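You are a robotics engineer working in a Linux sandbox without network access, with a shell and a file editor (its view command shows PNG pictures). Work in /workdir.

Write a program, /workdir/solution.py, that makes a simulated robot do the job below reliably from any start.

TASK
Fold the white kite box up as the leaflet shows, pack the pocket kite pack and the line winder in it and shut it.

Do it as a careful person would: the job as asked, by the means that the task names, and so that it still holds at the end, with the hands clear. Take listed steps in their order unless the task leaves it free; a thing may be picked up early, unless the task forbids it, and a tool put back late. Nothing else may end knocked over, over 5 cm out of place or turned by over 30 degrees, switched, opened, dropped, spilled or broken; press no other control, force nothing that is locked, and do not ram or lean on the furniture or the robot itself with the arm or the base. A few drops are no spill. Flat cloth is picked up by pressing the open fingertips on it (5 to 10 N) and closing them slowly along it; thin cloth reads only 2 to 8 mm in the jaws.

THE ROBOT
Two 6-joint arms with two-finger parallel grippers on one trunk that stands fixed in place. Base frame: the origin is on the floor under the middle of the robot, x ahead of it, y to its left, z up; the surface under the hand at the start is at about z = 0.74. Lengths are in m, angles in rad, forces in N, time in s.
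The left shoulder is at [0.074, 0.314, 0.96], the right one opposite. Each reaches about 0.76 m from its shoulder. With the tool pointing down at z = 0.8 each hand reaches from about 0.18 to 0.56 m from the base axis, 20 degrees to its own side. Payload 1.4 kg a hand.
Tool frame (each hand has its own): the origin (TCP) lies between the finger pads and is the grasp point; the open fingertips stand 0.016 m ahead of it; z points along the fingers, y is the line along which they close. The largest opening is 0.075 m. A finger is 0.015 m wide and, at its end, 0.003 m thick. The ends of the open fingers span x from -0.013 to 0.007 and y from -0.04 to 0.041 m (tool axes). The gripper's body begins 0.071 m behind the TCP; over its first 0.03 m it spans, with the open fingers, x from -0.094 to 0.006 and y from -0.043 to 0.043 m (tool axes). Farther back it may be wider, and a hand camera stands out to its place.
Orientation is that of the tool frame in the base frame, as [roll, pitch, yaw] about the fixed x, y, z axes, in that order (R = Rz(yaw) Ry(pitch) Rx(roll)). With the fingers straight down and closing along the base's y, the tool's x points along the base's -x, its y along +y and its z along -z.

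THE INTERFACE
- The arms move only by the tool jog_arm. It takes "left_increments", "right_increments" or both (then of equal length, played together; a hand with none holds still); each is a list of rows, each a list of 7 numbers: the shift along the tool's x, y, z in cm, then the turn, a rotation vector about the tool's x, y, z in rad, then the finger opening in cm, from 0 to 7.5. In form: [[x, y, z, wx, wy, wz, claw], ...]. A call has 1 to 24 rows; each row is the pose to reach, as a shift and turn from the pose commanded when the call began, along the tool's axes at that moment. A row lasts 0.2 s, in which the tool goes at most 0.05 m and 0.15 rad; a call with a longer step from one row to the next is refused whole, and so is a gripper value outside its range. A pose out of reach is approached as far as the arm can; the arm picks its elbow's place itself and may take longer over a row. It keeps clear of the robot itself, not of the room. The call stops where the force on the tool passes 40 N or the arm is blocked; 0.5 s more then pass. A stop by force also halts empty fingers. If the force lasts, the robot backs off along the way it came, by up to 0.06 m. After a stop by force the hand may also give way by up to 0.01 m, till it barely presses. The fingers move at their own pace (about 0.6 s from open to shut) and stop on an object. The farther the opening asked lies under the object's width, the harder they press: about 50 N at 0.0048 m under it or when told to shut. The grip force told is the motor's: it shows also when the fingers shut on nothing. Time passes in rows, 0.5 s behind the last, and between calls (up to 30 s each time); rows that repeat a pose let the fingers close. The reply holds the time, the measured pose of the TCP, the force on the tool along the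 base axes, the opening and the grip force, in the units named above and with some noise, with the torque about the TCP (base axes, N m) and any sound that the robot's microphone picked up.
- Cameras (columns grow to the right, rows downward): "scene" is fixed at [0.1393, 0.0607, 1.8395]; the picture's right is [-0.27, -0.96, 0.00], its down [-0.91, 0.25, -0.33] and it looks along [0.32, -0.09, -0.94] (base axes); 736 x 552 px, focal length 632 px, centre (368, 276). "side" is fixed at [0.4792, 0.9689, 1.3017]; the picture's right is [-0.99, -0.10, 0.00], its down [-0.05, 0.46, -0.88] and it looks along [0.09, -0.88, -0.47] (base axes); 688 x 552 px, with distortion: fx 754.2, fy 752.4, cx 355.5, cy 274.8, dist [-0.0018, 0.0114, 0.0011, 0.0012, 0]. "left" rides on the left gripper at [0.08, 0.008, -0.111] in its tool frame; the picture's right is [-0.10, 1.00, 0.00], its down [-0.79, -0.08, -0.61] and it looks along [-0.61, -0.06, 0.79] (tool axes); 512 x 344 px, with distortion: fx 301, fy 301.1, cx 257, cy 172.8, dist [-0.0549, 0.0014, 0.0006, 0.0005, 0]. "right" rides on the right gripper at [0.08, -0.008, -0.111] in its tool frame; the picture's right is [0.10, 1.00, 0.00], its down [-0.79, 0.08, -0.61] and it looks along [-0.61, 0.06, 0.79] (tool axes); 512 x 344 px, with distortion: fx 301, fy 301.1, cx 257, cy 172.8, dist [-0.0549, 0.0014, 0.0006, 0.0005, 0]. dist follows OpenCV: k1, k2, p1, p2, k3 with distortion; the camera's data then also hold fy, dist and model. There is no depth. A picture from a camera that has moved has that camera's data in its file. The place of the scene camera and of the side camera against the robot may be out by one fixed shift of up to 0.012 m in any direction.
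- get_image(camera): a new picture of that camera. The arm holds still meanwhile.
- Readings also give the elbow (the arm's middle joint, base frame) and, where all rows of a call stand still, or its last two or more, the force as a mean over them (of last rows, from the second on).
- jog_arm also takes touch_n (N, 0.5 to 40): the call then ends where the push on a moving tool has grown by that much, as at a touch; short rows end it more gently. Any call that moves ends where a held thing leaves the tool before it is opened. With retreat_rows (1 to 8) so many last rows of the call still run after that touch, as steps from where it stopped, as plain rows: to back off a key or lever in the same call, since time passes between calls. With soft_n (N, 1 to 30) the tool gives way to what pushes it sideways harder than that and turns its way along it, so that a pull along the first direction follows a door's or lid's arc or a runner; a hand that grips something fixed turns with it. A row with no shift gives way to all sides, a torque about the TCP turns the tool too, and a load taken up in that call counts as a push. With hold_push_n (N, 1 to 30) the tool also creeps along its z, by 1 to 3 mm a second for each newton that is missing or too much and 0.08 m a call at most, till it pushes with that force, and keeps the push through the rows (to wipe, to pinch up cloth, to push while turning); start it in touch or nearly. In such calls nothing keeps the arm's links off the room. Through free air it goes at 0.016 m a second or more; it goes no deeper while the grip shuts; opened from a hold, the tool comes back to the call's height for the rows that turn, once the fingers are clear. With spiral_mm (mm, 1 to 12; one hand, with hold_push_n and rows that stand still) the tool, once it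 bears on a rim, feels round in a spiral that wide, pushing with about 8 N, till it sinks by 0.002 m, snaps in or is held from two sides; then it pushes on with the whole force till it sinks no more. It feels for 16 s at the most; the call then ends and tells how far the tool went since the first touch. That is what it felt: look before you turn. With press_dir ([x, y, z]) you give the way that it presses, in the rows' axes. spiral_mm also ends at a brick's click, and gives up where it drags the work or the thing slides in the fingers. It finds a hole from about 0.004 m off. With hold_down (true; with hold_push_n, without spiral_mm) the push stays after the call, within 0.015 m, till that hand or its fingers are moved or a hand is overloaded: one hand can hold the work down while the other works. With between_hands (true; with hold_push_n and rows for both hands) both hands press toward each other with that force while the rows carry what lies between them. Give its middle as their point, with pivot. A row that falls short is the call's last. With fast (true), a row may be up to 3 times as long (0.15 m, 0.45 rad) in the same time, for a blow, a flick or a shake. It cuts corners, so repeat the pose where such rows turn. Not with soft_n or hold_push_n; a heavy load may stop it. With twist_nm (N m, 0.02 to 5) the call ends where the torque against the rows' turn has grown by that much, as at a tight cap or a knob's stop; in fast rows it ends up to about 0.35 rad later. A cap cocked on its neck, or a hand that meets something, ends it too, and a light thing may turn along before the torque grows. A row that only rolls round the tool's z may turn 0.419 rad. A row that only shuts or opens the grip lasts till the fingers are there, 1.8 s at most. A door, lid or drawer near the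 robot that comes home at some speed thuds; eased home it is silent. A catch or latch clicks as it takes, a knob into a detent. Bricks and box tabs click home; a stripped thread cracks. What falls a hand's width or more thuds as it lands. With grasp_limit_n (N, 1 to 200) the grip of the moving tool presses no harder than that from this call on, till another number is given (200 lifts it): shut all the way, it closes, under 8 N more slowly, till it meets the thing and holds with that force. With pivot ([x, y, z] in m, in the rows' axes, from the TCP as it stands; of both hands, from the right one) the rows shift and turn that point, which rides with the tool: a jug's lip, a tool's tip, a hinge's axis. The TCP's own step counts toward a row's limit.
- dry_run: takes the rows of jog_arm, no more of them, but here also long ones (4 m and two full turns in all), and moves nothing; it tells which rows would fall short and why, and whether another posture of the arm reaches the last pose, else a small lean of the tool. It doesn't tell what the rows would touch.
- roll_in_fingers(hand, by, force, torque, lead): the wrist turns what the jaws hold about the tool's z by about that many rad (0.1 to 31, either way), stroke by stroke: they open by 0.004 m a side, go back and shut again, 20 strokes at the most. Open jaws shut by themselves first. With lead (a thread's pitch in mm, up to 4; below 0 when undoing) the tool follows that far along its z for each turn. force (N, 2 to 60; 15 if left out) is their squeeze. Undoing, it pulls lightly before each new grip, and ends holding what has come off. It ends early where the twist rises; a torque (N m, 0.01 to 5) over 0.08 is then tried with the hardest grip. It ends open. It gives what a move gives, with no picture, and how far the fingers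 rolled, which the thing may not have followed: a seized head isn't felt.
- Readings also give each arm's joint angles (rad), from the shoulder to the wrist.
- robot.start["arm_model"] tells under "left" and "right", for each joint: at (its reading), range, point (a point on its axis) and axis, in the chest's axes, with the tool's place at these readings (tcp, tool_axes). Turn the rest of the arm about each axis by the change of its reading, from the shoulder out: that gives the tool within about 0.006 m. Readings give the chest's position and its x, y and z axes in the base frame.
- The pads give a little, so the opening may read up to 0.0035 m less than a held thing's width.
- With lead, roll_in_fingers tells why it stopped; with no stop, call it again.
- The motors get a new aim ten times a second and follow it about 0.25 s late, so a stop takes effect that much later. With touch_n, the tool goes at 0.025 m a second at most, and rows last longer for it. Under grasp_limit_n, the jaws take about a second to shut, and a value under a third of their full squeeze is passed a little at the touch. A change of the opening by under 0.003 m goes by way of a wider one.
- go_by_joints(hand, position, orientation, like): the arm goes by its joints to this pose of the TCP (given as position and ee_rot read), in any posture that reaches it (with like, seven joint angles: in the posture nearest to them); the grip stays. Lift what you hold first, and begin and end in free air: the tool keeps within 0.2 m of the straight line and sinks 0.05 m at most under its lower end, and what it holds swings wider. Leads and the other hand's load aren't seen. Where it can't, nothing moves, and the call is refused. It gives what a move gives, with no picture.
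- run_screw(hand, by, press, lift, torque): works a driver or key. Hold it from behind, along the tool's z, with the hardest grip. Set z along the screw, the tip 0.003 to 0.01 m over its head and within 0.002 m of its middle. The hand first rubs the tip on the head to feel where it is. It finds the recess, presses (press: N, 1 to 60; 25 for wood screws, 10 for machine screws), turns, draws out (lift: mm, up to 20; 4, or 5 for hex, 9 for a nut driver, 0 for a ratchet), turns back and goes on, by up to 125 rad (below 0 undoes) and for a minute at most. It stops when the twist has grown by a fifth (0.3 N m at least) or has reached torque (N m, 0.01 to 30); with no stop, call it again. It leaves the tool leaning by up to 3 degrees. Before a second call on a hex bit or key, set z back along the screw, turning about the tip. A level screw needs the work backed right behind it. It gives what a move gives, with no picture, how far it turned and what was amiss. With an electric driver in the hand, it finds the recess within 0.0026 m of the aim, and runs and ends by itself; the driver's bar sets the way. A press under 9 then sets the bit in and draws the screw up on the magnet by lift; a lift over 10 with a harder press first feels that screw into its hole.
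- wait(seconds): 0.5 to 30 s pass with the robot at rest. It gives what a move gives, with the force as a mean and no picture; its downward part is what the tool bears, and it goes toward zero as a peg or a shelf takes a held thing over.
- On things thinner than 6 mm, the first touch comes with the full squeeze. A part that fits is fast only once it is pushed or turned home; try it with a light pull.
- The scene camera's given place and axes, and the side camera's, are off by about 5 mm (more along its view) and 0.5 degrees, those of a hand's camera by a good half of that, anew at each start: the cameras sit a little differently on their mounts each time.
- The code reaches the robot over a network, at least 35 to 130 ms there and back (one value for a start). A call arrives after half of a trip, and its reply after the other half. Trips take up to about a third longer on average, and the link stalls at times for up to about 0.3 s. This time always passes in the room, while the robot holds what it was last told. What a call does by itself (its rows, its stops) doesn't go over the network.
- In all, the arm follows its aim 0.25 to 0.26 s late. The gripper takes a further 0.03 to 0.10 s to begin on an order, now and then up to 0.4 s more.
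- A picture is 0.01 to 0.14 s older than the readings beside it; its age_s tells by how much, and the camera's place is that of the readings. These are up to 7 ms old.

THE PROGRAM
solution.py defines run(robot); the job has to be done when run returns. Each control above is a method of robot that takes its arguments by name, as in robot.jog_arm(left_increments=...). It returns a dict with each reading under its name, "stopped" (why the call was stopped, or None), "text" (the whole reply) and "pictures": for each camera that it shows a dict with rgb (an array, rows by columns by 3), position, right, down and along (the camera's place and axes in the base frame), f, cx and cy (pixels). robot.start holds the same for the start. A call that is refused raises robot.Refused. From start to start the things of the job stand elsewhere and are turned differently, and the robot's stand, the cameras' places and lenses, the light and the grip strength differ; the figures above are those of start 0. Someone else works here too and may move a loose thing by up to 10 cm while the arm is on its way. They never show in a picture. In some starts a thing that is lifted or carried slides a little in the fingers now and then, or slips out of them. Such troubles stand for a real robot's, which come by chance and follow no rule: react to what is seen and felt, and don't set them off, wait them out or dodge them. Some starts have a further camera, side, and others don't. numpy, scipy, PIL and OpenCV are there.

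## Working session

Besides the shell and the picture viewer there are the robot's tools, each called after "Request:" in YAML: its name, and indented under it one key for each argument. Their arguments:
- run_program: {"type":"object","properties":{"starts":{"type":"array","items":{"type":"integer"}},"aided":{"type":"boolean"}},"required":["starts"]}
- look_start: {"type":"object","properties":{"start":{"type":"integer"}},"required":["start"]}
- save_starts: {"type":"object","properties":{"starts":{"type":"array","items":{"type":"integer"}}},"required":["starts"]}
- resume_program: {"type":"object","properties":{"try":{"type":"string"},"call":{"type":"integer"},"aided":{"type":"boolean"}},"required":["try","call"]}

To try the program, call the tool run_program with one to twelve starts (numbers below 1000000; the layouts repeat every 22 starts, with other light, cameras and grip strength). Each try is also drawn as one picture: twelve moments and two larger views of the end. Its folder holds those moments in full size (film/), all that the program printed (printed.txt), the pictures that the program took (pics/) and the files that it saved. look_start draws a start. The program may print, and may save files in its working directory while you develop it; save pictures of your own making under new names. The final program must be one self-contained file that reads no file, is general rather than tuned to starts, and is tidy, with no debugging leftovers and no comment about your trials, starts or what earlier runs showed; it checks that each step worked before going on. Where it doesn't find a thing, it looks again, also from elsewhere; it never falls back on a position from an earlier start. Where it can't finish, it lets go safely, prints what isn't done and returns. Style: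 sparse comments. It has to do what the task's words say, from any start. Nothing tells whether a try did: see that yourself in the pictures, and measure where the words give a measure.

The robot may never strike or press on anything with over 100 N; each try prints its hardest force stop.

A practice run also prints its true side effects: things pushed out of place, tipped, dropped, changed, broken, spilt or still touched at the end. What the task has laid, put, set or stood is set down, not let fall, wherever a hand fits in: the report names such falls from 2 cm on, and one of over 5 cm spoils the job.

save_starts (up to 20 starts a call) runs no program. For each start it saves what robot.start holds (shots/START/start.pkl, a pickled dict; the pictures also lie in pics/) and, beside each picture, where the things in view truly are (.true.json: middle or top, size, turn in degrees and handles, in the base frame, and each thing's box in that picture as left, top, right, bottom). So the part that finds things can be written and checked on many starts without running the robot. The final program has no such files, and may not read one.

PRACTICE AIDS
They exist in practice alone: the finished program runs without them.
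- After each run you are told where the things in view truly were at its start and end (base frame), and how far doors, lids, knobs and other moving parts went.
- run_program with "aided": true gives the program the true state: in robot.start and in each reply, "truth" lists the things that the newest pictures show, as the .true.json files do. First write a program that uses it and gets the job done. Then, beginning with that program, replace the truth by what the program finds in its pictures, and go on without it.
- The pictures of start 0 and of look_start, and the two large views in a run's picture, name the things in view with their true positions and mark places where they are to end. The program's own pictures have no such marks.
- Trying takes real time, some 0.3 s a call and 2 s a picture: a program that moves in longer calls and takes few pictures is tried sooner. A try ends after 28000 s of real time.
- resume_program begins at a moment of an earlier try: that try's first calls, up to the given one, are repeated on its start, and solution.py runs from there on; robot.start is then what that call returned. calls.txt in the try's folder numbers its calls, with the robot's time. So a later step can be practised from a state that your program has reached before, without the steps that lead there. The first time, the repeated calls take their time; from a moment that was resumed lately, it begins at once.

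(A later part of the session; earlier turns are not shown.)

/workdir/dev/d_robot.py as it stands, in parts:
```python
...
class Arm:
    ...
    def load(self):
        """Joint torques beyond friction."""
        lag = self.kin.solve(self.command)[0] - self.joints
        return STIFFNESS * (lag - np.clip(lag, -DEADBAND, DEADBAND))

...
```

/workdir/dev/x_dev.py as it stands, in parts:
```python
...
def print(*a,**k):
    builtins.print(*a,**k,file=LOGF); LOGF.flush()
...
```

```bash
cd /workdir && cat dev/c_fit.py dev/f_sight.py
```

```text
def sample(image, pixels):
    if not pixels.size:
        return np.zeros(pixels.shape[:-1], image.dtype)
    grid = pixels.reshape(len(pixels), -1, 2).astype(np.float32)
    return cv2.remap(image, grid, None, cv2.INTER_LINEAR).reshape(pixels.shape[:-1])


class View:
    """A picture, its camera's pose, and maps of what is card, what is red and what the robot hides."""

    def __init__(self, data):
        self.T = pose(frame(data["along"], data["right"]), 1000 * np.array(data["position"]))
        self.f = vec(data["f"], data.get("fy", data["f"]))
        self.centre = vec(data["cx"], data["cy"]) - 0.5
        self.dist = np.array(data.get("dist", np.zeros(5)), float)
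        r, g, b = cv2.split(cv2.GaussianBlur(np.asarray(data["rgb"], np.float32), (0, 0), 0.6) + 6)
        warm, cool = np.log(r / g), np.log(b / r)
        wood = (warm > 0.15) & (warm < 0.6) & (cool < -0.55) & (r > 60)
        if wood.sum() < 500:
            wood = cool <= np.percentile(cool, 5)
        lit = np.clip(4 * r / np.median(r[wood]) - 1.2, 0, 1)
        self.card = np.clip((cool - np.median(cool[wood]) - 0.45) / 0.2, -1, 1) * lit
        red = (r + b - 2 * g) / (r + g + b)
        self.red = np.clip((red - np.median(red[wood]) / 2 - 0.04) / 0.07, 0, 1) * lit
        self.blue = b + 14
        self.free = np.zeros(b.shape, np.float32)
        self.free[2:-2, 2:-2] = 1

    def pixels(self, local):
        """Pixels of points given in the camera's own frame."""
        xy = np.clip(local[..., :2] / np.maximum(local[..., 2:], 1.0), -8, 8)
        k1, k2, p1, p2, k3 = self.dist
        x, y = xy[..., 0], xy[..., 1]
        r2 = np.minimum(x * x + y * y, 2.0)
        gain = 1 + r2 * (k1 + r2 * (k2 + r2 * k3))
        out = np.stack([x * gain + 2 * p1 * x * y + p2 * (r2 + 2 * x * x),
                        y * gain + p1 * (r2 + 2 * y * y) + 2 * p2 * x * y], -1)
        return out * self.f + self.centre

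    def project(self, points):
        return self.pixels(apply(inverse(self.T), points))

    def hide(self, points, border=0):
        local = apply(inverse(self.T), points)
        if (local[:, 2] > 15).sum() > 2:
            hull = cv2.convexHull(self.pixels(local[local[:, 2] > 15]).astype(np.int32))
            cv2.fillConvexPoly(self.free, hull, 0)
            cv2.polylines(self.free, [hull], True, 0, 2 * border + 1)

    def from_above(self, maps, middle, size, step):
        """Maps resampled on a level grid round a point; also gives the grid."""
        xs, ys = (np.arange(-s, s + 1e-6, step) for s in size)
        grid = middle + np.stack([*np.meshgrid(xs, ys, indexing="ij"), np.zeros((len(xs), len(ys)))], -1)
        pixels = self.project(grid)
        return [sample(m * self.free, pixels) for m in maps], grid

    def edges(self, poses, chosen=slice(None)):
        """Edges that run from light card to dark: rim index, point, direction to the dark, and whether on the outline."""
        index, eye = np.arange(len(RIM_PANEL))[chosen], self.T[:3, 3]
        T = np.array(poses)[RIM_PANEL[index]]
        point, out = (np.einsum("nij,nj->ni", T[:, :3, :3], a[index]) for a in (RIM_POINT, RIM_NORMAL))
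        point += T[:, :3, 3]
        depth = np.linalg.norm(eye - point, axis=1, keepdims=True)
        face, cut = (((eye - point) * a).sum(1, keepdims=True) / depth for a in (T[:, :3, 2], out))
        front = np.sign(face) * T[:, :3, 2]
        away = (out * np.abs(face) - front * cut) / np.hypot(face, cut)
        pixel = depth / self.f[0]
        inner, outer = first_hit(poses, eye, np.vstack([point - (1 + pixel) * away, point + (2 + 2 * pixel) * away])).reshape(2, -1)
        seen = np.minimum(inner, outer) > 1 - (5 + 3 * pixel[:, 0]) / depth[:, 0] / np.maximum(np.abs(face[:, 0]), 0.25)
        dark = (RIM_ACROSS[index] < 0) & (cut[:, 0] > 0.4) & ~RIM_SLOT[index]
        near = seen & np.isfinite(inner) & (np.isinf(outer) | dark | (RIM_SLOT[index] & (np.abs(face[:, 0]) > 0.6)))
        far = seen & dark & np.isfinite(outer)
        return (np.r_[index[near], index[far]], np.vstack([(point + HALF * front)[near], (point - HALF * front)[far]]),
                np.vstack([away[near], -away[far]]), np.r_[(np.isinf(outer) & ~RIM_SLOT[index])[near], np.zeros(far.sum(), bool)])

    def drops(self, points, away, reach):
        """How sharply the blue falls along each direction, by offset in pixels; also the pixels to a mm."""
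        pixels = self.project(points)
        direction = self.project(points + away) - pixels
        scale = np.linalg.norm(direction, axis=1) + 1e-6
        offsets = np.arange(-reach - 1, reach + 1.01, 0.5)
        line = pixels[:, None] + offsets[:, None] * (direction / scale[:, None])[:, None]
        blue = sample(self.blue, line) + 1
        drop = (blue[:, :-4] - blue[:, 4:]) / np.maximum(blue[:, :-4], blue[:, 4:])
        usable = (sample(self.free, line) > 0.99).all(1) & (apply(inverse(self.T), points)[:, 2] > 40)
        return offsets[2:-2], drop, scale, usable

    def matches(self, poses, reach, chosen):
        """Edges found in the picture: rim index, response to a twist (pixels), offset (pixels), share found."""
        index, points, away, _ = self.edges(poses, chosen)
        offsets, drop, scale, usable = self.drops(points, away, reach)
        rows = np.arange(len(index))
        best = np.clip((np.minimum(drop, 0.3 + 0.2 * drop) * (1 - 0.4 * (offsets / reach) ** 2)).argmax(1), 1, len(offsets) - 2)
        before, peak, after = (drop[rows, best + k] for k in (-1, 0, 1))
        offset = offsets[best] + np.clip(0.25 * (after - before) / np.maximum(2 * peak - before - after, 1e-3), -0.5, 0.5)
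        found = usable & (peak > 0.12)
        twist = np.hstack([np.cross(points, away), away]) * scale[:, None]
        return index[found], twist[found], offset[found], index[usable]


def twist_of(point, axis):
    """Twist of a turn by one degree."""
    return np.radians(np.r_[axis, np.cross(point, axis)])


def shifted(T, x):
    """T moved by three turns (degrees) and three shifts in its own frame."""
    return T @ pose(rotvec(np.radians(x[:3])), x[3:])


def own_twists(T):
    return np.array([twist_of(T[:3, 3], a) for a in T[:3, :3].T] + [np.r_[0, 0, 0, a] for a in T[:3, :3].T]).T


def fit(views, box, slack, camera_slack, reaches, chosen=slice(None)):
    """Fits the box and the cameras to the pictures' edges. slack gives the spread of what may change: "turn" and
    "shift" of the box, creases by name. Returns the box, the matrix of certainty and the edges that agree."""
    names = [name for name in slack if name in PANELS]
    spread = np.r_[slack.get("turn", 1e-3), [slack.get("shift", 1e-3)] * 2, [slack[n] for n in names],
                   np.tile(np.repeat(camera_slack, 3), len(views))]
    x, first, homes, count = np.zeros(len(spread)), box, [view.T for view in views], 3 + len(names)
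    for reach in reaches:
        poses = box.poses()
        twists = np.column_stack([own_twists(box.T)[:, 2:5]] + [twist_of(C[:3, 3], C[:3, 0]) for C in map(box.crease, names)])
        rows, offsets, used, tried = [], [], [], []
        for k, view in enumerate(views):
            index, twist, offset, usable = view.matches(poses, reach, chosen)
            J = np.zeros((len(index), len(x)))
            J[:, :count] = twist @ twists * np.array([RIM_MOVED[n][index] for n in ["base"] * 3 + names]).T
            J[:, count + 6 * k:count + 6 * k + 6] = -twist @ own_twists(view.T)
            for store, value in zip((rows, offsets, used, tried), (J, offset, index, usable)):
                store.append(value)
        J, offset, step = np.vstack(rows), np.concatenate(offsets), np.zeros(len(x))
        for tolerance in reach / 5 * vec(3, 2, 1, 1):
            weight = 0.5 / (1 + ((offset - J @ step) / tolerance) ** 2) ** 2 / max(1, reach / 4) ** 2
            certainty = J.T @ (weight[:, None] * J) + np.diag(spread ** -2)
            step = np.linalg.solve(certainty, J.T @ (weight * offset) - x / spread ** 2)
        x += step
        box = Box(shifted(first.T, np.r_[0, 0, x[:3], 0]), first.bent({n: first.angle(n) + d for n, d in zip(names, x[3:])}).angles)
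        for view, home, move in zip(views, homes, x[count:].reshape(-1, 6)):
            view.T = shifted(home, move)
    agree = np.concatenate(used)[np.abs(offset - J @ step) < 1.3]
    return box, certainty, [np.bincount(RIM_PANEL[a], minlength=len(NAMES)) for a in (agree, np.concatenate(tried))]


def aim_camera(view, box):
    """Finds the camera's pose from the flat blank. Returns how certain it is, or None."""
    index, points, away, keep = view.edges(box.poses())
    keep &= np.arange(len(index)) % 2 == 0
    gap = np.linalg.norm(points[keep] - view.T[:3, 3], axis=1, keepdims=True) / 70
    card = cv2.GaussianBlur(view.card * view.free, (0, 0), 2)
    turns = Rotation.from_rotvec(np.radians(list(product(np.arange(-10, 10.1), np.arange(-10, 10.1), (-6, -3, 0, 3, 6))))).as_matrix()
    inner, outer = (sample(card, view.pixels(apply(inverse(view.T), points[keep] + s * gap * away[keep]) @ turns)).sum(1) for s in (-1, 1))
    view.T = view.T @ pose(turns[(inner - outer).argmax()])
    _, certainty, (agree, tried) = fit([view], box, {}, (20, 50), (14, 10, 6, 4, 3, 3))
    return certainty[3:, 3:] if agree.sum() > max(80, 0.55 * tried.sum()) else None


def search(view, box, shift, spin, chosen=slice(None)):
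    """Slides and turns the box till its outline parts card from wood best."""
    _, points, away, outline = view.edges(box.poses(), chosen)
    step = max(4.0, shift / 12)
    stride = max(1, outline.sum() // 120)
    points, away = points[outline][::stride], away[outline][::stride]
    card = cv2.GaussianBlur(view.card * view.free, (0, 0), step / 4)
    shifts = np.array([(x, y, 0) for x, y in product(np.arange(-shift, shift + 0.1, step), repeat=2)])
    best = (-np.inf, box)
    for angle in np.arange(-spin, spin + 0.1, step / 2):
        T = about(box.T[:3, 3], EZ, angle)
        inner, outer = (sample(card, view.project(apply(T, points + s * step * away) + shifts[:, None])).sum(1) for s in (-1, 1))
        score = (inner - outer) * (1 - 0.1 * np.linalg.norm(shifts, axis=1) / shift - 0.1 * abs(angle) / spin)
        if score.max() > best[0]:
            best = (score.max(), Box(pose(None, shifts[score.argmax()]) @ T @ box.T, box.angles))
    return best[1]


def support(views, box, chosen):
    """How clearly the pictures show these edges where the box would have them."""
    poses, total = box.poses(), 0.0
    for view in views:
        _, points, away, outline = view.edges(poses, chosen)
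        _, drop, scale, usable = view.drops(points, away, 2)
        inner, outer = (sample(view.card, view.project(points + s * away / scale[:, None])) for s in (-3, 4))
        colour = np.minimum(inner, 0) - 0.5 * outline * np.maximum(outer, 0)
        total += (usable * (np.minimum(drop.max(1), 0.35) / 0.35 - 0.4 + 0.6 * colour)).sum()
    return total


def scan(views, box, name, low, high, shown):
    """The angle of one crease that the pictures bear out best."""
    C = inverse(box.crease(name))
    lever = max(np.linalg.norm(apply(C @ T, np.c_[o, np.zeros(len(o))])[:, 1:], axis=1).max()
                for n, T, o in zip(NAMES, box.poses(), OUTLINES) if n in carried(name))
    angles = np.arange(low, high, np.clip(260 / lever, 1.5, 4))
    scores = [support(views, box.bent({name: a}), RIM_MOVED[name] & shown) - 0.03 * abs(a - box.angle(name)) for a in angles]
    return box.bent({name: angles[np.argmax(scores)]})


def track(views, box, ranges, latched, shift=24, spin=8):
    """Follows the box after a stroke; ranges names the creases that it has worked, with the angles they may have."""
    ears = [(part, side) for part in ("front ear", "back ear") for side in latched]
    fixed = ears + [name for side in latched for name in carried(("outer", side))]
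    shown = ~np.isin(RIM_PANEL, [NAMES.index(name) for name in ears]) & ~(RIM_SLOT & np.isin(np.sign(RIM_POINT[:, 0]), list(latched)))
    steady = shown & ~np.any([RIM_MOVED[name] for name in ranges] + [~shown], 0)
    box = search(views[0], box, shift, spin)
    loose = {name: 5 for name in NAMES[1:] if abs(box.angle(name)) > 3 and name not in fixed}
    if box.angle("back") > 40:
        loose.setdefault("lid", 1.5)
    box = fit(views, box, {"turn": 3, "shift": 6, **{n: 6 for n in ("front", "back", "lid") if abs(box.angle(n)) > 3 and n not in ranges}},
              (0.03, 0.2), (8, 5), steady)[0]
    for name, (low, high) in ranges.items():
        box = scan(views, box, name, low, high, shown)
    slack = {"turn": 2, "shift": 4, **loose, **{name: 4 for name in ranges}}
    box, _, (agree, tried) = fit(views, box, slack, (0.1, 0.6), (6, 4, 3, 3), shown)
    return box, agree.sum() / (tried.sum() + 20)


def match_shape(maps, grid, paint, radius, yaws):
    """Place and turn at which the weights that paint gives for (u, v) fit the maps best, and how well (1 = fully)."""
    step = grid[1, 0, 0] - grid[0, 0, 0]
    count = int(radius / step)
    x, y = np.meshgrid(*[step * np.arange(-count, count + 1)] * 2, indexing="ij")
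    best = (-np.inf, None)
    for yaw in yaws:
        weights = paint(x * cosd(yaw) + y * sind(yaw), y * cosd(yaw) - x * sind(yaw), yaw)
        parts = [cv2.matchTemplate(m, w.astype(np.float32), cv2.TM_CCORR) for m, w in zip(maps, weights)]
        score = 0.6 * np.min(parts, 0) + 0.4 * np.mean(parts, 0)
        i, j = np.unravel_index(score.argmax(), score.shape)
        if score[i, j] > best[0]:
            best = (score[i, j], pose(turn(EZ, yaw), grid[i + count, j + count]))
    return best


def find_blank(view):
    shape = np.zeros((600, 600), np.uint8)
    for outline in OUTLINES:
        cv2.fillPoly(shape, [np.round(outline + (300, 220)).astype(np.int32)], 1)
    core, halo = (f(shape, np.ones((37, 37), np.uint8)) for f in (cv2.erode, cv2.dilate))
    bands = ((shape - core) / (shape - core).sum() - (halo - shape) / (halo - shape).sum()).astype(np.float32) * 25 / 2
    maps, grid = view.from_above([view.card], vec(480, 50, TABLE + 3), (500, 750), 5)
    score, T = match_shape(maps, grid, lambda u, v, _: [sample(bands, np.stack([u + 300, v + 300], -1))], 280, range(0, 360, 5))
    return Box(T @ pose(None, (0, -80, -3))) if score > 0.4 else None


PACK, WINDER = "pocket kite pack", "line winder"
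SIZES = {PACK: vec(130, 46, 19), WINDER: vec(116, 44, 17)}


def find_thing(view, name, middle, size, step, yaws, on_card=False):
    """Finds a thing by its top face. The pack is half red and half white; the winder is white between red ends."""
    length, width, height = SIZES[name] / 2
    eye = view.T[:3, 3] - middle
    flank = 2 * height * eye / (eye[2] + 2 * height)

    def paint(u, v, yaw):
        def patch(low, high, half, at=(0, 0)):
            inward = np.minimum(np.minimum(u - at[0] - low, high - u + at[0]), half - np.abs(v - at[1]))
            return np.clip(inward / step + 0.5, 0, 1)

        def outline(border):
            foot = turn(EZ, -yaw) @ flank
            return np.max([patch(-length - border, length + border, width + border, s * foot) for s in (0, 0.5, 1)], 0)

        if name == PACK:
            parts = patch(-length, 0, width), patch(0, length / 2, width), patch(length / 2, length, width)
        else:
            parts = patch(-44, 44, 18.5), patch(-length, -46, width), patch(46, length, width)
        ring = outline(9) - outline(0)
        return [part / part.sum() - ring / ring.sum() * (k > 0 or not on_card) for k, part in enumerate(parts)]

    maps = np.maximum(view.card, 0) * (1 - view.red), view.red, view.red
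    maps, grid = view.from_above(maps, middle, np.add(size, 90), step)
    return match_shape(maps, grid, paint, 90, yaws)


class Camera:
    """Where a camera is said to be (on its tool or in the room), and how far it truly is from there."""

    def __init__(self, data, arm):
        self.arm, self.error = arm, np.zeros(6)
        self.given = View(data).T if arm is None else inverse(arm.reading) @ View(data).T
        self.spread = np.repeat((0.5, 8) if arm is None else (0.3, 3.5), 3)

    @property
    def mount(self):
        return shifted(self.given, self.error)


class Watcher(Pilot):
    """Calibrates arms and cameras on the flat blank and keeps track of the box and the things."""

    def __init__(self, robot):
        super().__init__(robot)
        self.cameras = {name: Camera(data, self.arms.get(name)) for name, data in robot.start["pictures"].items()
                        if name in ("scene", *HANDS)}
        self.sightings, self.places, self.views = [], [], []
        self.seen, self.latched = {}, set()

    def shoot(self, name):
        camera, view = self.cameras[name], View(self.robot.get_image(camera=name)["pictures"][name])
        if camera.arm is None:
            view.joints, view.T = None, camera.mount
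        else:
            view.joints = camera.arm.bent(camera.arm.kin.solve(view.T @ inverse(camera.given))[0])
            view.T = camera.arm.tool_at(view.joints) @ camera.mount
        for arm in self.arms.values():
            for hull in gripper_hulls(arm.width):
                view.hide(apply(arm.pose @ inverse(TIP), hull), 6)
            if arm is not camera.arm:
                for *middle, radius in arm_balls(arm, arm.pose, arm.width)[18:]:
                    view.hide(middle + 1.1 * radius * BALL)
        return view

    def clear_view(self):
        for arm in self.arms.values():
            self.travel(arm, pose(frame(-EZ, -EX), (230, 560 * arm.side, TABLE + 230)), 0)

    def facing(self, arm, target, azimuth, elevation, roll, distance, above=12.0):
        """Hand pose from which the hand's camera sees the target over the fingers."""
        R = leaning(azimuth, elevation) @ turn(EZ, roll)
        return pose(R @ turn(EX, -above), target - distance * R[:, 2]) @ inverse(self.cameras[arm.hand].mount) @ TIP

    def spread_poses(self, arm, count):
        """Poses that show the blank and differ widely in their joint angles, in a handy order."""
        target = apply(self.box.T, (0, 50, 0))
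        poses = [self.facing(arm, target, *c) for c in product(range(0, 360, 30), (48, 65, 85), range(0, 360, 40), (250, 330))]
        poses = [T for T in poses if arm.margin(T) > 0.2 and room_clearance(arm_balls(arm, T, 0)) > 55]
        joints = np.array([arm.joints_for(T) for T in poses])
        scaled = (joints - joints.mean(0)) / joints.std(0)
        chosen = [np.linalg.norm(scaled, axis=1).argmax()]
        while len(chosen) < count:
            chosen.append(np.linalg.norm(scaled[:, None] - scaled[chosen], axis=2).min(1).argmax())
        now = arm.joints
        while chosen:
            nearest = min(chosen, key=lambda i: np.abs(joints[i] - now).max())
            chosen.remove(nearest)
            now = joints[nearest]
            yield poses[nearest]

    def sight(self, name):
        """Notes where a camera is as seen from the flat blank."""
        view = self.shoot(name)
        certainty = aim_camera(view, self.box)
        if certainty is not None:
            noise = np.diag(np.repeat((0.01, 0.1) if view.joints is None else (0.07, 0.35), 3) ** 2)
            weight = np.linalg.cholesky(np.linalg.inv(np.linalg.inv(certainty) + noise)).T
            self.sightings.append((name, view.joints, len(self.places) - 1, inverse(self.box.T) @ view.T, weight))
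        return certainty is not None

    def calibrate(self, count):
        """Looks at the blank from many poses, then solves for the joints' and the cameras' errors."""
        for _ in range(3):
            kept = len(self.sightings)
            self.places.append(self.box.T)
            self.sight("scene")
            for arm in self.arms.values():
                home = arm.aim.T
                for T in self.spread_poses(arm, count):
                    self.travel(arm, T, 0)
                    self.sight(arm.hand)
                self.travel(arm, home)
            self.find_box()
            if np.linalg.norm(self.box.T[:3, 3] - self.places[-1][:3, 3]) < 4:
                return self.solve()
            del self.sightings[kept:]
        raise Trouble("the flat box does not lie still")

    def solve(self):
        arms, cameras = list(self.arms.values()), list(self.cameras.values())
        spread = np.concatenate([(0.15, 0.15, 2.5, 6, 6, 1.5), np.full(12, 2.5)] + [c.spread for c in cameras]
                                + [(3, 30, 30)] * len(self.places))
        middle = pose(None, (0, 0, 919))

        def take(x):
            trunk, *parts = x[:18 + 6 * len(cameras)].reshape(-1, 6)
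            for arm, part in zip(arms, parts):
                arm.offsets, arm.trunk = np.radians(part), shifted(middle, trunk) @ inverse(middle) @ TRUNK
            for camera, part in zip(cameras, parts[2:]):
                camera.error = part.copy()
            return [shifted(T, np.r_[0, 0, d, 0]) for T, d in zip(self.places, x[18 + 6 * len(cameras):].reshape(-1, 3))]

        def misses(x):
            places, out = take(x), [x / spread]
            for name, q, place, seen, weight in self.sightings:
                camera = self.cameras[name]
                E = inverse(places[place] @ seen) @ (camera.mount if q is None else camera.arm.tool_at(q) @ camera.mount)
                out.append(weight @ np.r_[np.degrees(log_rot(E[:3, :3])), E[:3, 3]])
            return np.concatenate(out)

        self.result = least_squares(misses, np.zeros(len(spread)), loss="soft_l1", f_scale=2, x_scale=spread, ftol=1e-4)
        self.box.T = take(self.result.x)[-1]
        for arm in arms:
            arm.aim = Step(arm.pose, arm.aim.opening)

    def look(self, ranges={}, busy=()):
        """Brings the box up to date; hands that are not busy draw back to look at it."""
        free = [arm for arm in self.arms.values() if arm not in busy]
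        self.park(*free)
        self.views = [self.shoot("scene")] + [self.shoot(arm.hand) for arm in free]
        self.follow(self.views, ranges)

    def follow(self, views, ranges):
        """Starts from what the last stroke should have done; failing that, from what was before, and farther afield."""
        homes, before, best = [view.T for view in views], Box(self.box.T, self.seen), (None, -1)
        for guess, span in product((self.box, before), ((24, 8), (120, 45))):
            for view, home in zip(views, homes):
                view.T = home
            best = max(best, track(views, guess, ranges, self.latched, *span), key=lambda found: found[1])
            if best[1] > 0.6:
                break
        if best[1] < 0.3:
            raise Trouble("the box is not seen where it should be")
        self.box, self.share = best
        self.seen = self.box.angles

    def find_box(self):
        for _ in range(3):
            view = self.shoot("scene")
            box = find_blank(view)
            if box:
                self.box = fit([view], box, {"turn": 5, "shift": 20}, (0.01, 0.1), (8, 5, 3))[0]
                return
            self.clear_view()
        raise Trouble("the flat box is not found")

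    def find(self, name):
        """Looks for a thing on the table: from above with the arms out of the way, then with the hands' cameras."""
        def views():
            yield self.shoot("scene")
            self.clear_view()
            yield self.shoot("scene")
            for arm, y in product(self.arms.values(), (200, 450)):
                self.travel(arm, pose(frame(-EZ, -EX), (330, y * arm.side, TABLE + 240)))
                yield self.shoot(arm.hand)

        for view in views():
            score, T = find_thing(view, name, vec(500, 0, TABLE + SIZES[name][2]), (240, 720), 4, range(0, 360, 8))
            if score > 0.5:
                self.things[name] = self.pin(view, name, T)[1]
                return view
        raise Trouble(f"the {name} is not found")

    def pin(self, view, name, T, size=12, on_card=False):
        """Refines the pose of a thing that is about at T."""
        yaws = heading(T[:3, 0]) + np.arange(-12, 12.1, 1.5)
        return find_thing(view, name, T[:3, 3], (size, size), 1.5, yaws, on_card)
```

```bash
cd /workdir && ls runs/070_start13/pics | tail -90 | head -30; cat dev/sheet.py; cat dev/d_robot.py dev/e_room.py
```

```text
452_scene.json
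452_scene.png
455_scene.json
455_scene.png
457_right.json
457_right.png
460_scene.json
460_scene.png
461_left.json
461_left.png
462_right.json
462_right.png
463_scene.json
463_scene.png
466_scene.json
466_scene.png
468_right.json
468_right.png
471_scene.json
471_scene.png
472_left.json
472_left.png
473_right.json
473_right.png
474_scene.json
474_scene.png
475_side.json
475_side.png
480_scene.json
480_scene.png
import sys,glob,cv2,numpy as np,os
# usage: sheet.py RUN pattern [cols] [width] [crop l t r b]
run=sys.argv[1]
if run=='last': run=sorted(glob.glob('/workdir/runs/*'),key=lambda p:int(os.path.basename(p).split('_')[0]))[-1]
else: run=sorted(glob.glob('/workdir/runs/'+(run if '_' in run else run.zfill(3)+'_*')))[0]
fs=[]
for pat in sys.argv[2].split(','): fs+=glob.glob(f'{run}/pics/{pat}.png')
fs=sorted(set(fs),key=lambda f:int(os.path.basename(f).split('_')[0]))
cols=int(sys.argv[3]) if len(sys.argv)>3 else 3
W=int(sys.argv[4]) if len(sys.argv)>4 else 512
crop=list(map(int,sys.argv[5:9]))
ims=[]
for f in fs:
    im=cv2.imread(f)
    if crop and ('scene' in f or 'side' in f): im=im[crop[1]:crop[3],crop[0]:crop[2]]
    im=cv2.resize(im,(W,int(W*im.shape[0]/im.shape[1])),interpolation=cv2.INTER_AREA if W<im.shape[1] else cv2.INTER_CUBIC)
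    cv2.putText(im,os.path.basename(f)[:-4],(4,16),0,.55,(0,0,255),2); ims.append(im)
H=max(i.shape[0] for i in ims)
ims=[np.pad(i,((0,H-i.shape[0]),(0,0),(0,0))) for i in ims]
while len(ims)%cols: ims.append(ims[0]*0)
cv2.imwrite('/workdir/v/a.png',np.vstack([np.hstack(ims[i:i+cols]) for i in range(0,len(ims),cols)]))
print(run,len(fs))


STIFFNESS = vec(78, 78, 78, 12, 11, 11)
DEADBAND = np.radians([0.24, 0.7, 0.42, 0.4, 0.42, 0.41])
LASH = np.radians([0.13, 0.07, 0.06, 0.03, 0.05, 0.03])
SAG = np.radians([0, 0.05, 0.08, 0.6, 1.0, 0])
FLEX = np.radians([0.05, 0.055, 0.03, 0.3, 0.34, 0.33])
TIP = pose(None, (0, 0, 15))
TRUNK = about(vec(60, 0, 919), EY, -0.95)


class Trouble(Exception):
    pass


class Step:
    """Pose of the point between the fingertips, opening, and the force that the hand is to exert there."""

    def __init__(self, T, opening=None, force=(0, 0, 0), torque=(0, 0, 0)):
        self.T, self.opening, self.wrench = T, opening, np.r_[force, torque].astype(float)

    def toward(self, other, s):
        wrench = self.wrench + s * (other.wrench - self.wrench)
        return Step(blend(self.T, other.T, s), other.opening, wrench[:3], wrench[3:])


class Arm:
    """One soft arm: turns wanted poses and forces into commands, and readings into true poses."""

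    def __init__(self, start, hand):
        self.hand, self.side = hand, SIDE[hand]
        self.kin = Kinematics(start, hand)
        self.offsets, self.lead = np.zeros(6), np.zeros(6)
        self.trunk, self.shift = TRUNK, np.zeros(3)
        self.read(start)
        self.adopt()

    def read(self, reply):
        R = Rotation.from_euler("xyz", reply[self.hand + "_ee_rot"]).as_matrix()
        self.reading = pose(R, 1000 * np.array(reply[self.hand + "_position"]))
        self.joints = self.kin.solve(self.reading)[0]
        self.width = 1000 * reply[self.hand + "_width"]
        self.posture = list(reply[self.hand + "_joint angles"])

    def adopt(self):
        """After a stop the commanded pose is known only roughly."""
        self.command, self.wanted, self.lost = self.reading, self.joints, True
        self.aim = Step(self.pose, self.width)

    def jacobian(self, q):
        links = self.kin.links(q)
        tip = (links[-1] @ self.kin.home @ TIP)[:3, 3]
        axes = np.array([T[:3, :3] @ a for T, a in zip(links, self.kin.axes)])
        points = np.array([apply(T, p) for T, p in zip(links, self.kin.points)])
        return np.hstack([np.cross(axes, tip - points) / 1000, axes]).T

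    def sag(self, q):
        kin, links = self.kin, self.kin.links(q)
        masses = ((1, 1.47, (kin.points[1] + kin.points[2]) / 2), (2, 0.98, (kin.points[2] + kin.points[3]) / 2),
                  (3, 0.47, kin.wrist - vec(20, 0, 20)), (4, 0.4, kin.wrist), (5, 0.7, apply(kin.home, (-40, 0, -90))))
        torque = np.zeros(6)
        for j in range(1, 5):
            moment = sum(m * (apply(links[i], c) - apply(links[j], kin.points[j])) for i, m, c in masses if i >= j)
            axis = links[j][:3, :3] @ kin.axes[j]
            torque[j] = 0.00981 * (axis[1] * moment[0] - axis[0] * moment[1])
        return SAG * torque

    @property
    def load(self):
        """Joint torques beyond friction."""
        lag = self.kin.solve(self.command)[0] - self.joints
        return STIFFNESS * (lag - np.clip(lag, -DEADBAND, DEADBAND))

    @property
    def force(self):
        return np.linalg.lstsq(self.jacobian(self.joints)[:3].T, self.load, rcond=None)[0]

    @property
    def pose(self):
        return self.tool_at(self.bent(self.joints)) @ TIP

    def bent(self, q):
        return q + self.sag(q) - FLEX * self.load - LASH * self.lead / DEADBAND

    def tool_at(self, q):
        return pose(None, self.shift) @ self.trunk @ self.kin.tool(q + self.offsets)

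    def joints_for(self, T):
        q = self.kin.solve(inverse(self.trunk) @ pose(None, -self.shift) @ T @ inverse(TIP))[0]
        return q - self.offsets - self.sag(q)

    def margin(self, T):
        true = self.kin.solve(T @ inverse(TIP))[1]
        return true if true < -0.05 else self.kin.solve(self.kin.tool(self.joints_for(T)))[1]

    def command_for(self, step):
        """Call in the order of the path: the command leads each joint by its friction."""
        q = self.joints_for(step.T)
        self.lead = np.clip(self.lead + 3 * (q - self.wanted), -DEADBAND, DEADBAND)
        self.wanted = q
        return self.kin.tool(q + self.lead * (1 + LASH / DEADBAND) + (self.jacobian(q).T @ step.wrench) * (1 / STIFFNESS + FLEX))


class Rig:
    """Moves the hands along true poses."""

    def __init__(self, robot):
        self.robot = robot
        self.arms = {hand: Arm(robot.start, hand) for hand in HANDS}
        self.clicks = 0

    def note(self, reply):
        for arm in self.arms.values():
            arm.read(reply)
        self.reply = reply
        self.clicks += reply["text"].count("click")
        return reply

    def pin_command(self, arm):
        """A tiny move to an absolute pose, in free air, makes the commanded pose known again."""
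        step = Step(pose(None, 2 * EZ) @ arm.pose, arm.aim.opening)
        command = arm.command_for(step)
        angles = Rotation.from_matrix(command[:3, :3]).as_euler("xyz")
        try:
            self.note(self.robot.go_by_joints(hand=arm.hand, position=(command[:3, 3] / 1000).tolist(),
                                              orientation=angles.tolist(), like=arm.posture))
        except self.robot.Refused:
            return
        arm.command, arm.aim = command, step
        arm.lost = False
        if self.reply["stopped"]:
            arm.adopt()

    def move(self, paths, speed=100.0, rest=0, **options):
        """paths: {arm: [Step, ...]}, played together. speed is in mm/s."""
        rows = {arm: [] for arm in paths}
        now = {arm: arm.aim for arm in paths}
        for i in range(max(len(path) for path in paths.values())):
            goal, count = {}, 1
            for arm, path in paths.items():
                a, b = now[arm], path[min(i, len(path) - 1)]
                goal[arm] = b = Step(b.T, a.opening if b.opening is None else b.opening, b.wrench[:3], b.wrench[3:])
                D = inverse(a.T) @ b.T
                travel = np.linalg.norm(D[:3, 3]) + 2 * np.linalg.norm((b.wrench - a.wrench)[:3])
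                count = max(count, travel / (0.2 * speed),
                            np.linalg.norm(log_rot(D[:3, :3])) / min(0.12, 0.04 + speed / 1000))
            count = int(np.ceil(count - 1e-3))
            for arm in paths:
                rows[arm] += [now[arm].toward(goal[arm], k / count) for k in range(1, count + 1)]
            now = goal
        for arm in paths:
            rows[arm] += rows[arm][-1:] * rest
            worst = min(arm.margin(step.T) for step in rows[arm])
            if worst < 0:
                print("out of reach", arm.hand, round(worst, 2))
        return self.play(rows, **options)

    def play(self, rows, **options):
        first, total = 0, len(next(iter(rows.values())))
        while first < total:
            call, ends = dict(options), {}
            for arm, path in rows.items():
                back, call[arm.hand + "_increments"], last = inverse(arm.command), [], np.eye(4)
                for step in path[first:first + 24]:
                    ends[arm] = (arm.command_for(step), step)
                    D = back @ ends[arm][0]
                    jump = inverse(last) @ D
                    share = min(1, 48 / (np.linalg.norm(jump[:3, 3]) + 1e-6), 0.145 / (np.linalg.norm(log_rot(jump[:3, :3])) + 1e-6))
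                    last = blend(last, D, share)
                    row = [*(last[:3, 3] / 10), *log_rot(last[:3, :3]), np.clip(step.opening, 0, 75) / 10]
                    call[arm.hand + "_increments"].append([float(x) for x in row])
                ends[arm] = (arm.command @ last, step)
            reply = self.note(self.robot.jog_arm(**call))
            for arm in rows:
                arm.command, arm.aim = ends[arm]
            if reply["stopped"] or "out of reach" in reply["text"]:
                for arm in rows:
                    arm.adopt()
                row = re.search(r"stopped in row (\d+).*left the tool", reply["text"])
                if not row:
                    return False
                first += max(int(row.group(1)) - 1, 1) - 24
            first += 24
        return True


PLATFORM = vec(160, 945)
BACK_OF_ROOM = 675.0
BALL = np.array([unit(v) for v in product((-1, 0, 1), repeat=3) if any(v)])


def arm_balls(arm, T, opening):
    """Balls (x, y, z, radius) that cover the hand and the forearm."""
    finger = ((0, 2, -5, 5), (-4, 3, -18, 9), (-9, 4, -34, 13), (-24, 4, -46, 13), (-10, 9, -62, 18), (-38, 9, -68, 18))
    balls = [(x, s * (opening / 2 + y), z, r) for x, y, z, r in finger for s in (1, -1)]
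    balls += [(x, y, -105, 23) for x in (-74, -44, -14) for y in (-25, 25)]
    balls += [(-44, 0, -145, 36), (-44, 0, -185, 40), (88, 0, -132, 32), (35, 0, -140, 16)]
    balls = np.array(balls, float)
    balls[:, :3] = apply(T, balls[:, :3])
    links = arm.kin.links(arm.kin.solve(T @ inverse(TIP))[0])
    elbow, pitch = (apply(links[j], arm.kin.points[j]) for j in (2, 3))
    motor = [np.r_[apply(links[3], arm.kin.wrist - offset), 34] for offset in (vec(50, 0, 0), vec(35, 0, 35))]
    return np.vstack([balls] + motor + [np.r_[pitch + s * (elbow - pitch), 42] for s in np.linspace(0, 1, 5)])


def room_clearance(balls):
    x, z, r = balls[:, 0], balls[:, 2], balls[:, 3]
    platform = np.hypot(np.maximum(x - PLATFORM[0], 0), np.maximum(z - PLATFORM[1], 0))
    leaflet = np.hypot(np.maximum(BACK_OF_ROOM - x, 0), np.maximum(z - TABLE - 280, 0))
    return (np.minimum(np.minimum(platform + 15, leaflet), z - TABLE) - r).min()


def ball_gap(a, b):
    return (np.linalg.norm(a[:, None, :3] - b[:, :3], axis=2) - a[:, 3:] - b[:, 3]).min()


def raised(T, height):
    return pose(T[:3, :3], T[:3, 3] + height * EZ)


def backed(T, distance):
    return T @ pose(None, (0, 0, -distance))


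def leaning(azimuth, elevation, flip=1):
    """Hand whose wrist lies toward this azimuth from its fingertips; with flip 1 the camera is on top."""
    out = vec(cosd(azimuth), sind(azimuth), 0)
    return frame(-out * cosd(elevation) - EZ * sind(elevation), flip * (EZ * cosd(elevation) - out * sind(elevation)))


class Pilot(Rig):
    """Takes a hand through free air, round the box, the things and the other arm."""

    def __init__(self, robot):
        super().__init__(robot)
        self.box = None
        self.things = {}

    def other(self, arm):
        return self.arms["right" if arm.side > 0 else "left"]

    def clearance(self, arm, poses, opening):
        mate = self.other(arm)
        fixed = arm_balls(mate, mate.aim.T, mate.width)
        balls = np.vstack([arm_balls(arm, T, opening) for T in poses])
        gaps = [room_clearance(balls), ball_gap(balls, fixed) - 20]
        if self.box is not None:
            gaps.append((self.box.distance(balls[:, :3]) - balls[:, 3]).min())
        for T in self.things.values():
            gaps.append(ball_gap(balls, np.array([np.r_[apply(T, (x, 0, -17)), 30] for x in (-45, -15, 15, 45)])))
        return min(gaps)

    def joint_line(self, arm, A, B):
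        a, b = (arm.kin.solve(T @ inverse(TIP))[0] for T in (A, B))
        count = int(max(np.abs(b - a).max() / 0.11, np.linalg.norm(B[:3, 3] - A[:3, 3]) / 35)) + 1
        return [arm.kin.tool(a + (b - a) * k / count) @ TIP for k in range(1, count + 1)]

    def rest_pose(self, arm):
        """Beside the box, which the hand's camera sees from there."""
        return pose(frame((0, -0.7 * arm.side, -1), (-0.2, arm.side, 0)), (385, 225 * arm.side, TABLE + 215))

    def route(self, arm, goal, opening):
        start, best = arm.aim.T, None
        rest = self.rest_pose(arm)
        need = min(18, self.clearance(arm, [start], opening) - 2, self.clearance(arm, [goal], opening) - 2)
        options = [[]] + [[raised(start, a), raised(goal, b)] for a, b in ((40, 40), (90, 0), (0, 90), (90, 90), (150, 150))]
        options += [[backed(start, a), backed(goal, b)] for a, b in ((60, 0), (0, 60), (60, 60))]
        options += [[out, rest, into] for out in (start, raised(start, 70), backed(start, 70))
                    for into in (goal, raised(goal, 70), backed(goal, 70))]
        for vias in options:
            if min([arm.margin(T) for T in vias], default=1) < 0.03:
                continue
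            ends = [start] + vias + [goal]
            path = [T for A, B in zip(ends, ends[1:]) if not np.allclose(A, B) for T in self.joint_line(arm, A, B)]
            gap = self.clearance(arm, path or [goal], opening)
            if gap >= need:
                return path
            if best is None or gap > best[0]:
                best = (gap, path)
        if best[0] < min(need, 0) - 8:
            raise Trouble(f"no free way for the {arm.hand} hand")
        return best[1]

    def travel(self, arm, goal, opening=None, speed=200.0):
        if arm.margin(goal) < 0:
            raise Trouble(f"a pose is out of the {arm.hand} hand's reach")
        grip = {} if opening is None else {"grasp_limit_n": 60}
        for _ in range(3):
            if arm.lost:
                self.pin_command(arm)
            path = self.route(arm, goal, max(opening or 0, arm.width)) or [goal]
            if self.move({arm: [Step(T, opening) for T in path]}, speed, **grip):
                if grip and abs(arm.width - opening) > 3:
                    self.move({arm: [Step(goal, opening)]}, rest=6)
                return
            self.move({arm: [Step(raised(arm.aim.T, 15))]})
        raise Trouble(f"the {arm.hand} hand is held up on its way")

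    def park(self, *arms):
        for arm in arms or self.arms.values():
            if not np.allclose(arm.aim.T, self.rest_pose(arm)):
                self.travel(arm, self.rest_pose(arm))
```

```bash
cd /workdir && python - <<'E'
import cv2,numpy as np,glob
fs=['runs/070_start13/pics/393_right.png','runs/070_start20/pics/422_right.png','runs/070_start10/pics/413_right.png','runs/070_start13/pics/371_left.png']
ims=[]
for f in fs:
    import os
    if not os.path.exists(f): print(f,'missing',[os.path.basename(x) for x in sorted(glob.glob(os.path.dirname(f)+'/'+os.path.basename(f)[:2]+'*.png'))]); continue
    ims.append(cv2.imread(f))
while len(ims)<4: ims.append(ims[0]*0)
cv2.imwrite('v/a.png',np.vstack([np.hstack(ims[:2]),np.hstack(ims[2:])]))
E
```

```text
runs/070_start13/pics/393_right.png missing []
runs/070_start20/pics/422_right.png missing ['421_scene.png', '422_left.png', '423_right.png']
runs/070_start10/pics/413_right.png missing []
runs/070_start13/pics/371_left.png missing []Traceback (most recent call last):
  File "<stdin>", line 8, in <module>
IndexError: list index out of range
```

View /workdir/v/a.png

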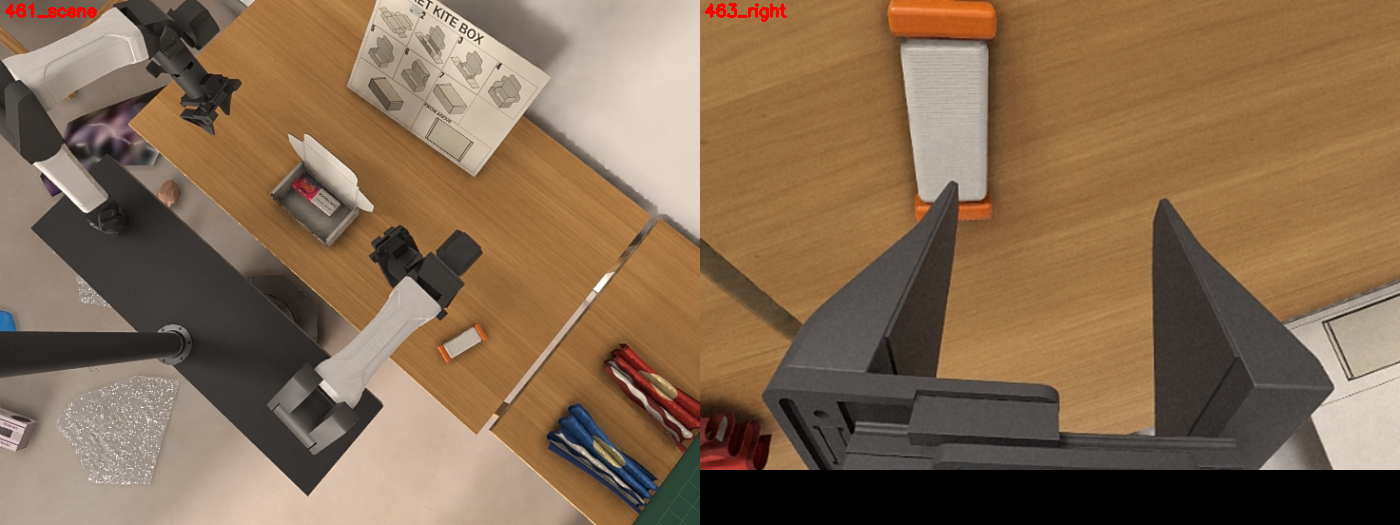

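```bash
cd /workdir && ls runs/070_start20/pics | grep right.png | tr '\n' ' '; python - <<'E'
import cv2,numpy as np,glob
fs=['runs/070_start13/pics/457_right.png','runs/070_start20/pics/435_right.png','runs/070_start20/pics/447_right.png','runs/070_start13/pics/468_right.png']
import os
ims=[cv2.imread(f) for f in fs if os.path.exists(f)]
while len(ims)<4: ims.append(ims[0]*0)
cv2.imwrite('v/a.png',np.vstack([np.hstack(ims[:2]),np.hstack(ims[2:])]))
E
```

```text
000_right.png 027_right.png 030_right.png 034_right.png 037_right.png 039_right.png 096_right.png 099_right.png 101_right.png 105_right.png 107_right.png 110_right.png 112_right.png 114_right.png 117_right.png 139_right.png 154_right.png 174_right.png 189_right.png 203_right.png 215_right.png 235_right.png 254_right.png 276_right.png 294_right.png 335_right.png 356_right.png 377_right.png 394_right.png 423_right.png 435_right.png 457_right.png 463_right.png 469_right.png 475_right.png 481_right.png 487_right.png 493_right.png 499_right.png 505_right.png 514_right.png 520_right.png 526_right.png 532_right.png 538_right.png 544_right.png 550_right.png 556_right.png 562_right.png 
```

View /workdir/v/a.png

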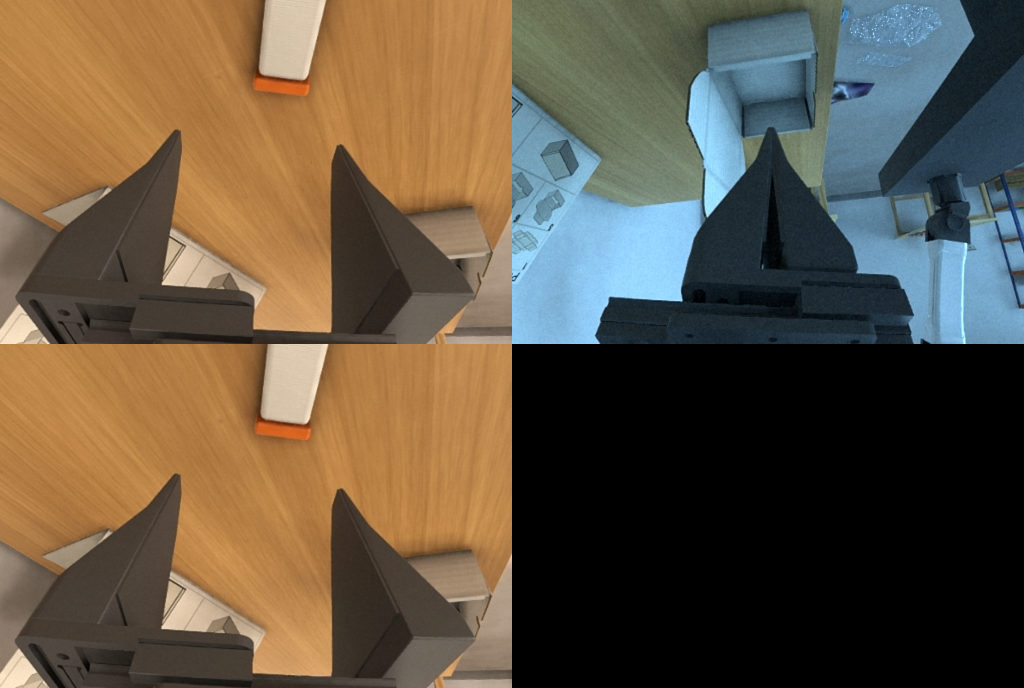

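```bash
cd /workdir && cat runs/070_start13/pics/457_right.json | tr -d ' \n' | cut -c1-600; echo; sed -n '385,395p' runs/070_start13/calls.txt | cut -c1-250; ls runs/070_start13; grep NOTE runs/070_start13/log.txt | cut -c1-260
```

```text
{"position":[0.4567,-0.4678,0.9573],"right":[-0.9166,0.381,-0.1217],"down":[0.1363,0.5835,0.8006],"along":[0.376,0.7172,-0.5868],"f":301.0,"cx":257.0,"cy":172.8,"fy":301.1,"dist":[-0.0549,0.0014,0.0006,0.0005,0],"model":"radial","age_s":0.038}

385 797.2 s get_image
386 797.3 s get_image
387 797.4 s get_image
388 798.5 s get_image
389 803.9 s jog_arm
390 808.9 s jog_arm
391 809.0 s get_image
392 811.8 s jog_arm
393 811.9 s get_image
394 817.0 s jog_arm
395 819.0 s jog_arm
calls.txt
film
film.png
log.txt
looks.pkl
pics
printed.txt
solution.py
start.pkl
state1.pkl
state2.pkl
state3.pkl
state4.pkl
state5.pkl
state6.pkl
state7.pkl
state8.pkl
state9.pkl
  NOTE 298 latch:1342 stopped in row 3 (right hand): the held thing left the tool; the commanded pose is now the measured one
  NOTE 300 latch:1344 heard: click, click
  NOTE 354 latch:1342 stopped in row 4 (left hand): the held thing left the tool; the commanded pose is now the measured one
  NOTE 356 latch:1344 heard: click, click
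```

```bash
cd /workdir && cat dev/a_geo.py | sed -n 1,137p | grep -v '^$' | sed -n 45,115p; python - <<'E'
import json,glob,numpy as np
np.set_printoptions(precision=2,suppress=True)
for r in ('070_start13','070_start20'):
  for h in ('right','left'):
    print(r,h)
    for f in sorted(glob.glob(f'runs/{r}/pics/*_{h}.json'))[14:36]:
        d=json.load(open(f)); print('  ',f[-14:-5],np.array(d['position'])*1000,np.array(d['along']))
    if r=='070_start13': break
  break
E
```

```text
    R = A[:3, :3] @ rotvec(s * log_rot(A[:3, :3].T @ B[:3, :3]))
    return pose(R, A[:3, 3] + s * (B[:3, 3] - A[:3, 3]))
def frame(z, x):
    z = unit(z)
    x = np.asarray(x, float)
    x = unit(x - z * (x @ z))
    return np.column_stack([x, np.cross(z, x), z])
class Kinematics:
    """Forward and inverse kinematics of one arm, from robot.start["arm_model"]."""
    JOINTS = [0, 1, 3, 4, 5, 6]
    def __init__(self, start, hand):
        model = start["arm_model"][hand]
        chest = 1000 * np.array(start["chest position"])
        self.side = SIDE[hand]
        self.range = np.array(model["range"])[self.JOINTS]
        self.points, self.axes = [], []
        T = np.eye(4)
        for j in self.JOINTS:
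            point, axis = 1000 * np.array(model["point"][j]) + chest, unit(model["axis"][j])
            self.points.append(apply(T, point))
            self.axes.append(np.round(T[:3, :3] @ axis))
            T = T @ about(point, axis, -np.degrees(model["at"][j]))
        home = T @ pose(np.array(model["tool_axes"]).T, 1000 * np.array(model["tcp"]) + chest)
        self.home = pose(np.round(home[:3, :3]), home[:3, 3])
        self.wrist = vec(self.points[5][0], self.points[4][1], self.points[4][2])
        self.wrist_in_tool = apply(inverse(self.home), self.wrist)
    def links(self, q):
        T, out = np.eye(4), []
        for point, axis, angle in zip(self.points, self.axes, q):
            T = T @ about(point, axis, np.degrees(angle))
            out.append(T)
        return out
    def tool(self, q):
        return self.links(q)[-1] @ self.home
    def solve(self, T):
        """Joint angles of the elbow-up posture and their least distance to a limit (rad)."""
        base, shoulder, elbow, pitch = self.points[:4]
        w = apply(T, self.wrist_in_tool) - vec(base[0], base[1], shoulder[2])
        yaw = np.arctan2(w[1], w[0])
        R = rotvec(-yaw * EZ) @ T[:3, :3]
        q5 = np.arccos(np.clip(-self.side * R[1, 2], -1, 1))
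        slope = np.arctan2(R[0, 2], R[2, 2]) % (2 * np.pi)
        rest = (rotvec(slope * EY) @ rotvec(q5 * self.axes[4])).T @ R @ self.home[:3, :3].T
        q6 = np.arctan2(rest[0, 2], rest[0, 0])
        upper, fore, last = elbow - shoulder, pitch - elbow, self.wrist[2] - pitch[2]
        r = np.hypot(w[0], w[1]) - (shoulder[0] - base[0]) - last * np.sin(slope)
        h = w[2] - last * np.cos(slope)
        a, b = upper[2], np.hypot(fore[0], fore[2])
        c = (r * r + h * h - a * a - b * b) / (2 * a * b)
        bend = np.arccos(np.clip(c, -1, 1))
        q2 = np.arctan2(r, h) - np.arctan2(b * np.sin(bend), a + b * np.cos(bend))
        q3 = bend - np.arctan2(fore[0], fore[2])
        q = vec(yaw * self.axes[0][2], q2, q3, slope - q2 - q3, q5, q6)
        stretch = bend - 0.25 if c < 1 else -0.25 - (c - 1)
        return q, min(np.min(q - self.range[:, 0]), np.min(self.range[:, 1] - q), stretch)
070_start13 right
   133_right [220.9 154.1 998.4] [ 0.67 -0.41 -0.62]
   156_right [ 374.7 -361.6 1011.9] [ 0.1   0.96 -0.27]
   171_right [ 374.7 -361.  1011.1] [ 0.1   0.96 -0.27]
   191_right [ 374.1 -363.4 1012.2] [ 0.11  0.96 -0.27]
   206_right [ 373.2 -362.1 1012. ] [ 0.1   0.96 -0.27]
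   220_right [ 373.9 -362.5 1013.7] [ 0.11  0.96 -0.27]
   232_right [ 374.4 -363.  1014.7] [ 0.11  0.96 -0.27]
   251_right [ 374.2 -363.1 1011.6] [ 0.11  0.96 -0.27]
   270_right [ 373.8 -364.1 1013.5] [ 0.11  0.95 -0.28]
   292_right [ 374.8 -362.  1011.9] [ 0.11  0.95 -0.28]
   310_right [ 374.3 -362.5 1011.4] [ 0.11  0.96 -0.28]
   351_right [ 373.1 -362.6 1012. ] [ 0.11  0.96 -0.27]
   368_right [ 373.7 -363.4 1013.5] [ 0.11  0.96 -0.27]
   407_right [ 373.9 -370.9 1015.6] [ 0.15  0.99 -0.07]
   429_right [ 377.6 -367.2 1007.8] [ 0.14  0.99 -0.07]
   435_right [ 459.1 -468.2  958.6] [ 0.37  0.72 -0.59]
   440_right [ 377.3 -367.5 1010.5] [ 0.14  0.99 -0.07]
   446_right [ 456.6 -468.9  958.4] [ 0.37  0.72 -0.59]
   451_right [ 375.5 -366.  1009.9] [ 0.14  0.99 -0.07]
   457_right [ 456.7 -467.8  957.3] [ 0.38  0.72 -0.59]
   462_right [ 377.1 -365.7 1009.3] [ 0.14  0.99 -0.08]
   468_right [ 458.4 -469.4  958.4] [ 0.37  0.72 -0.59]
```

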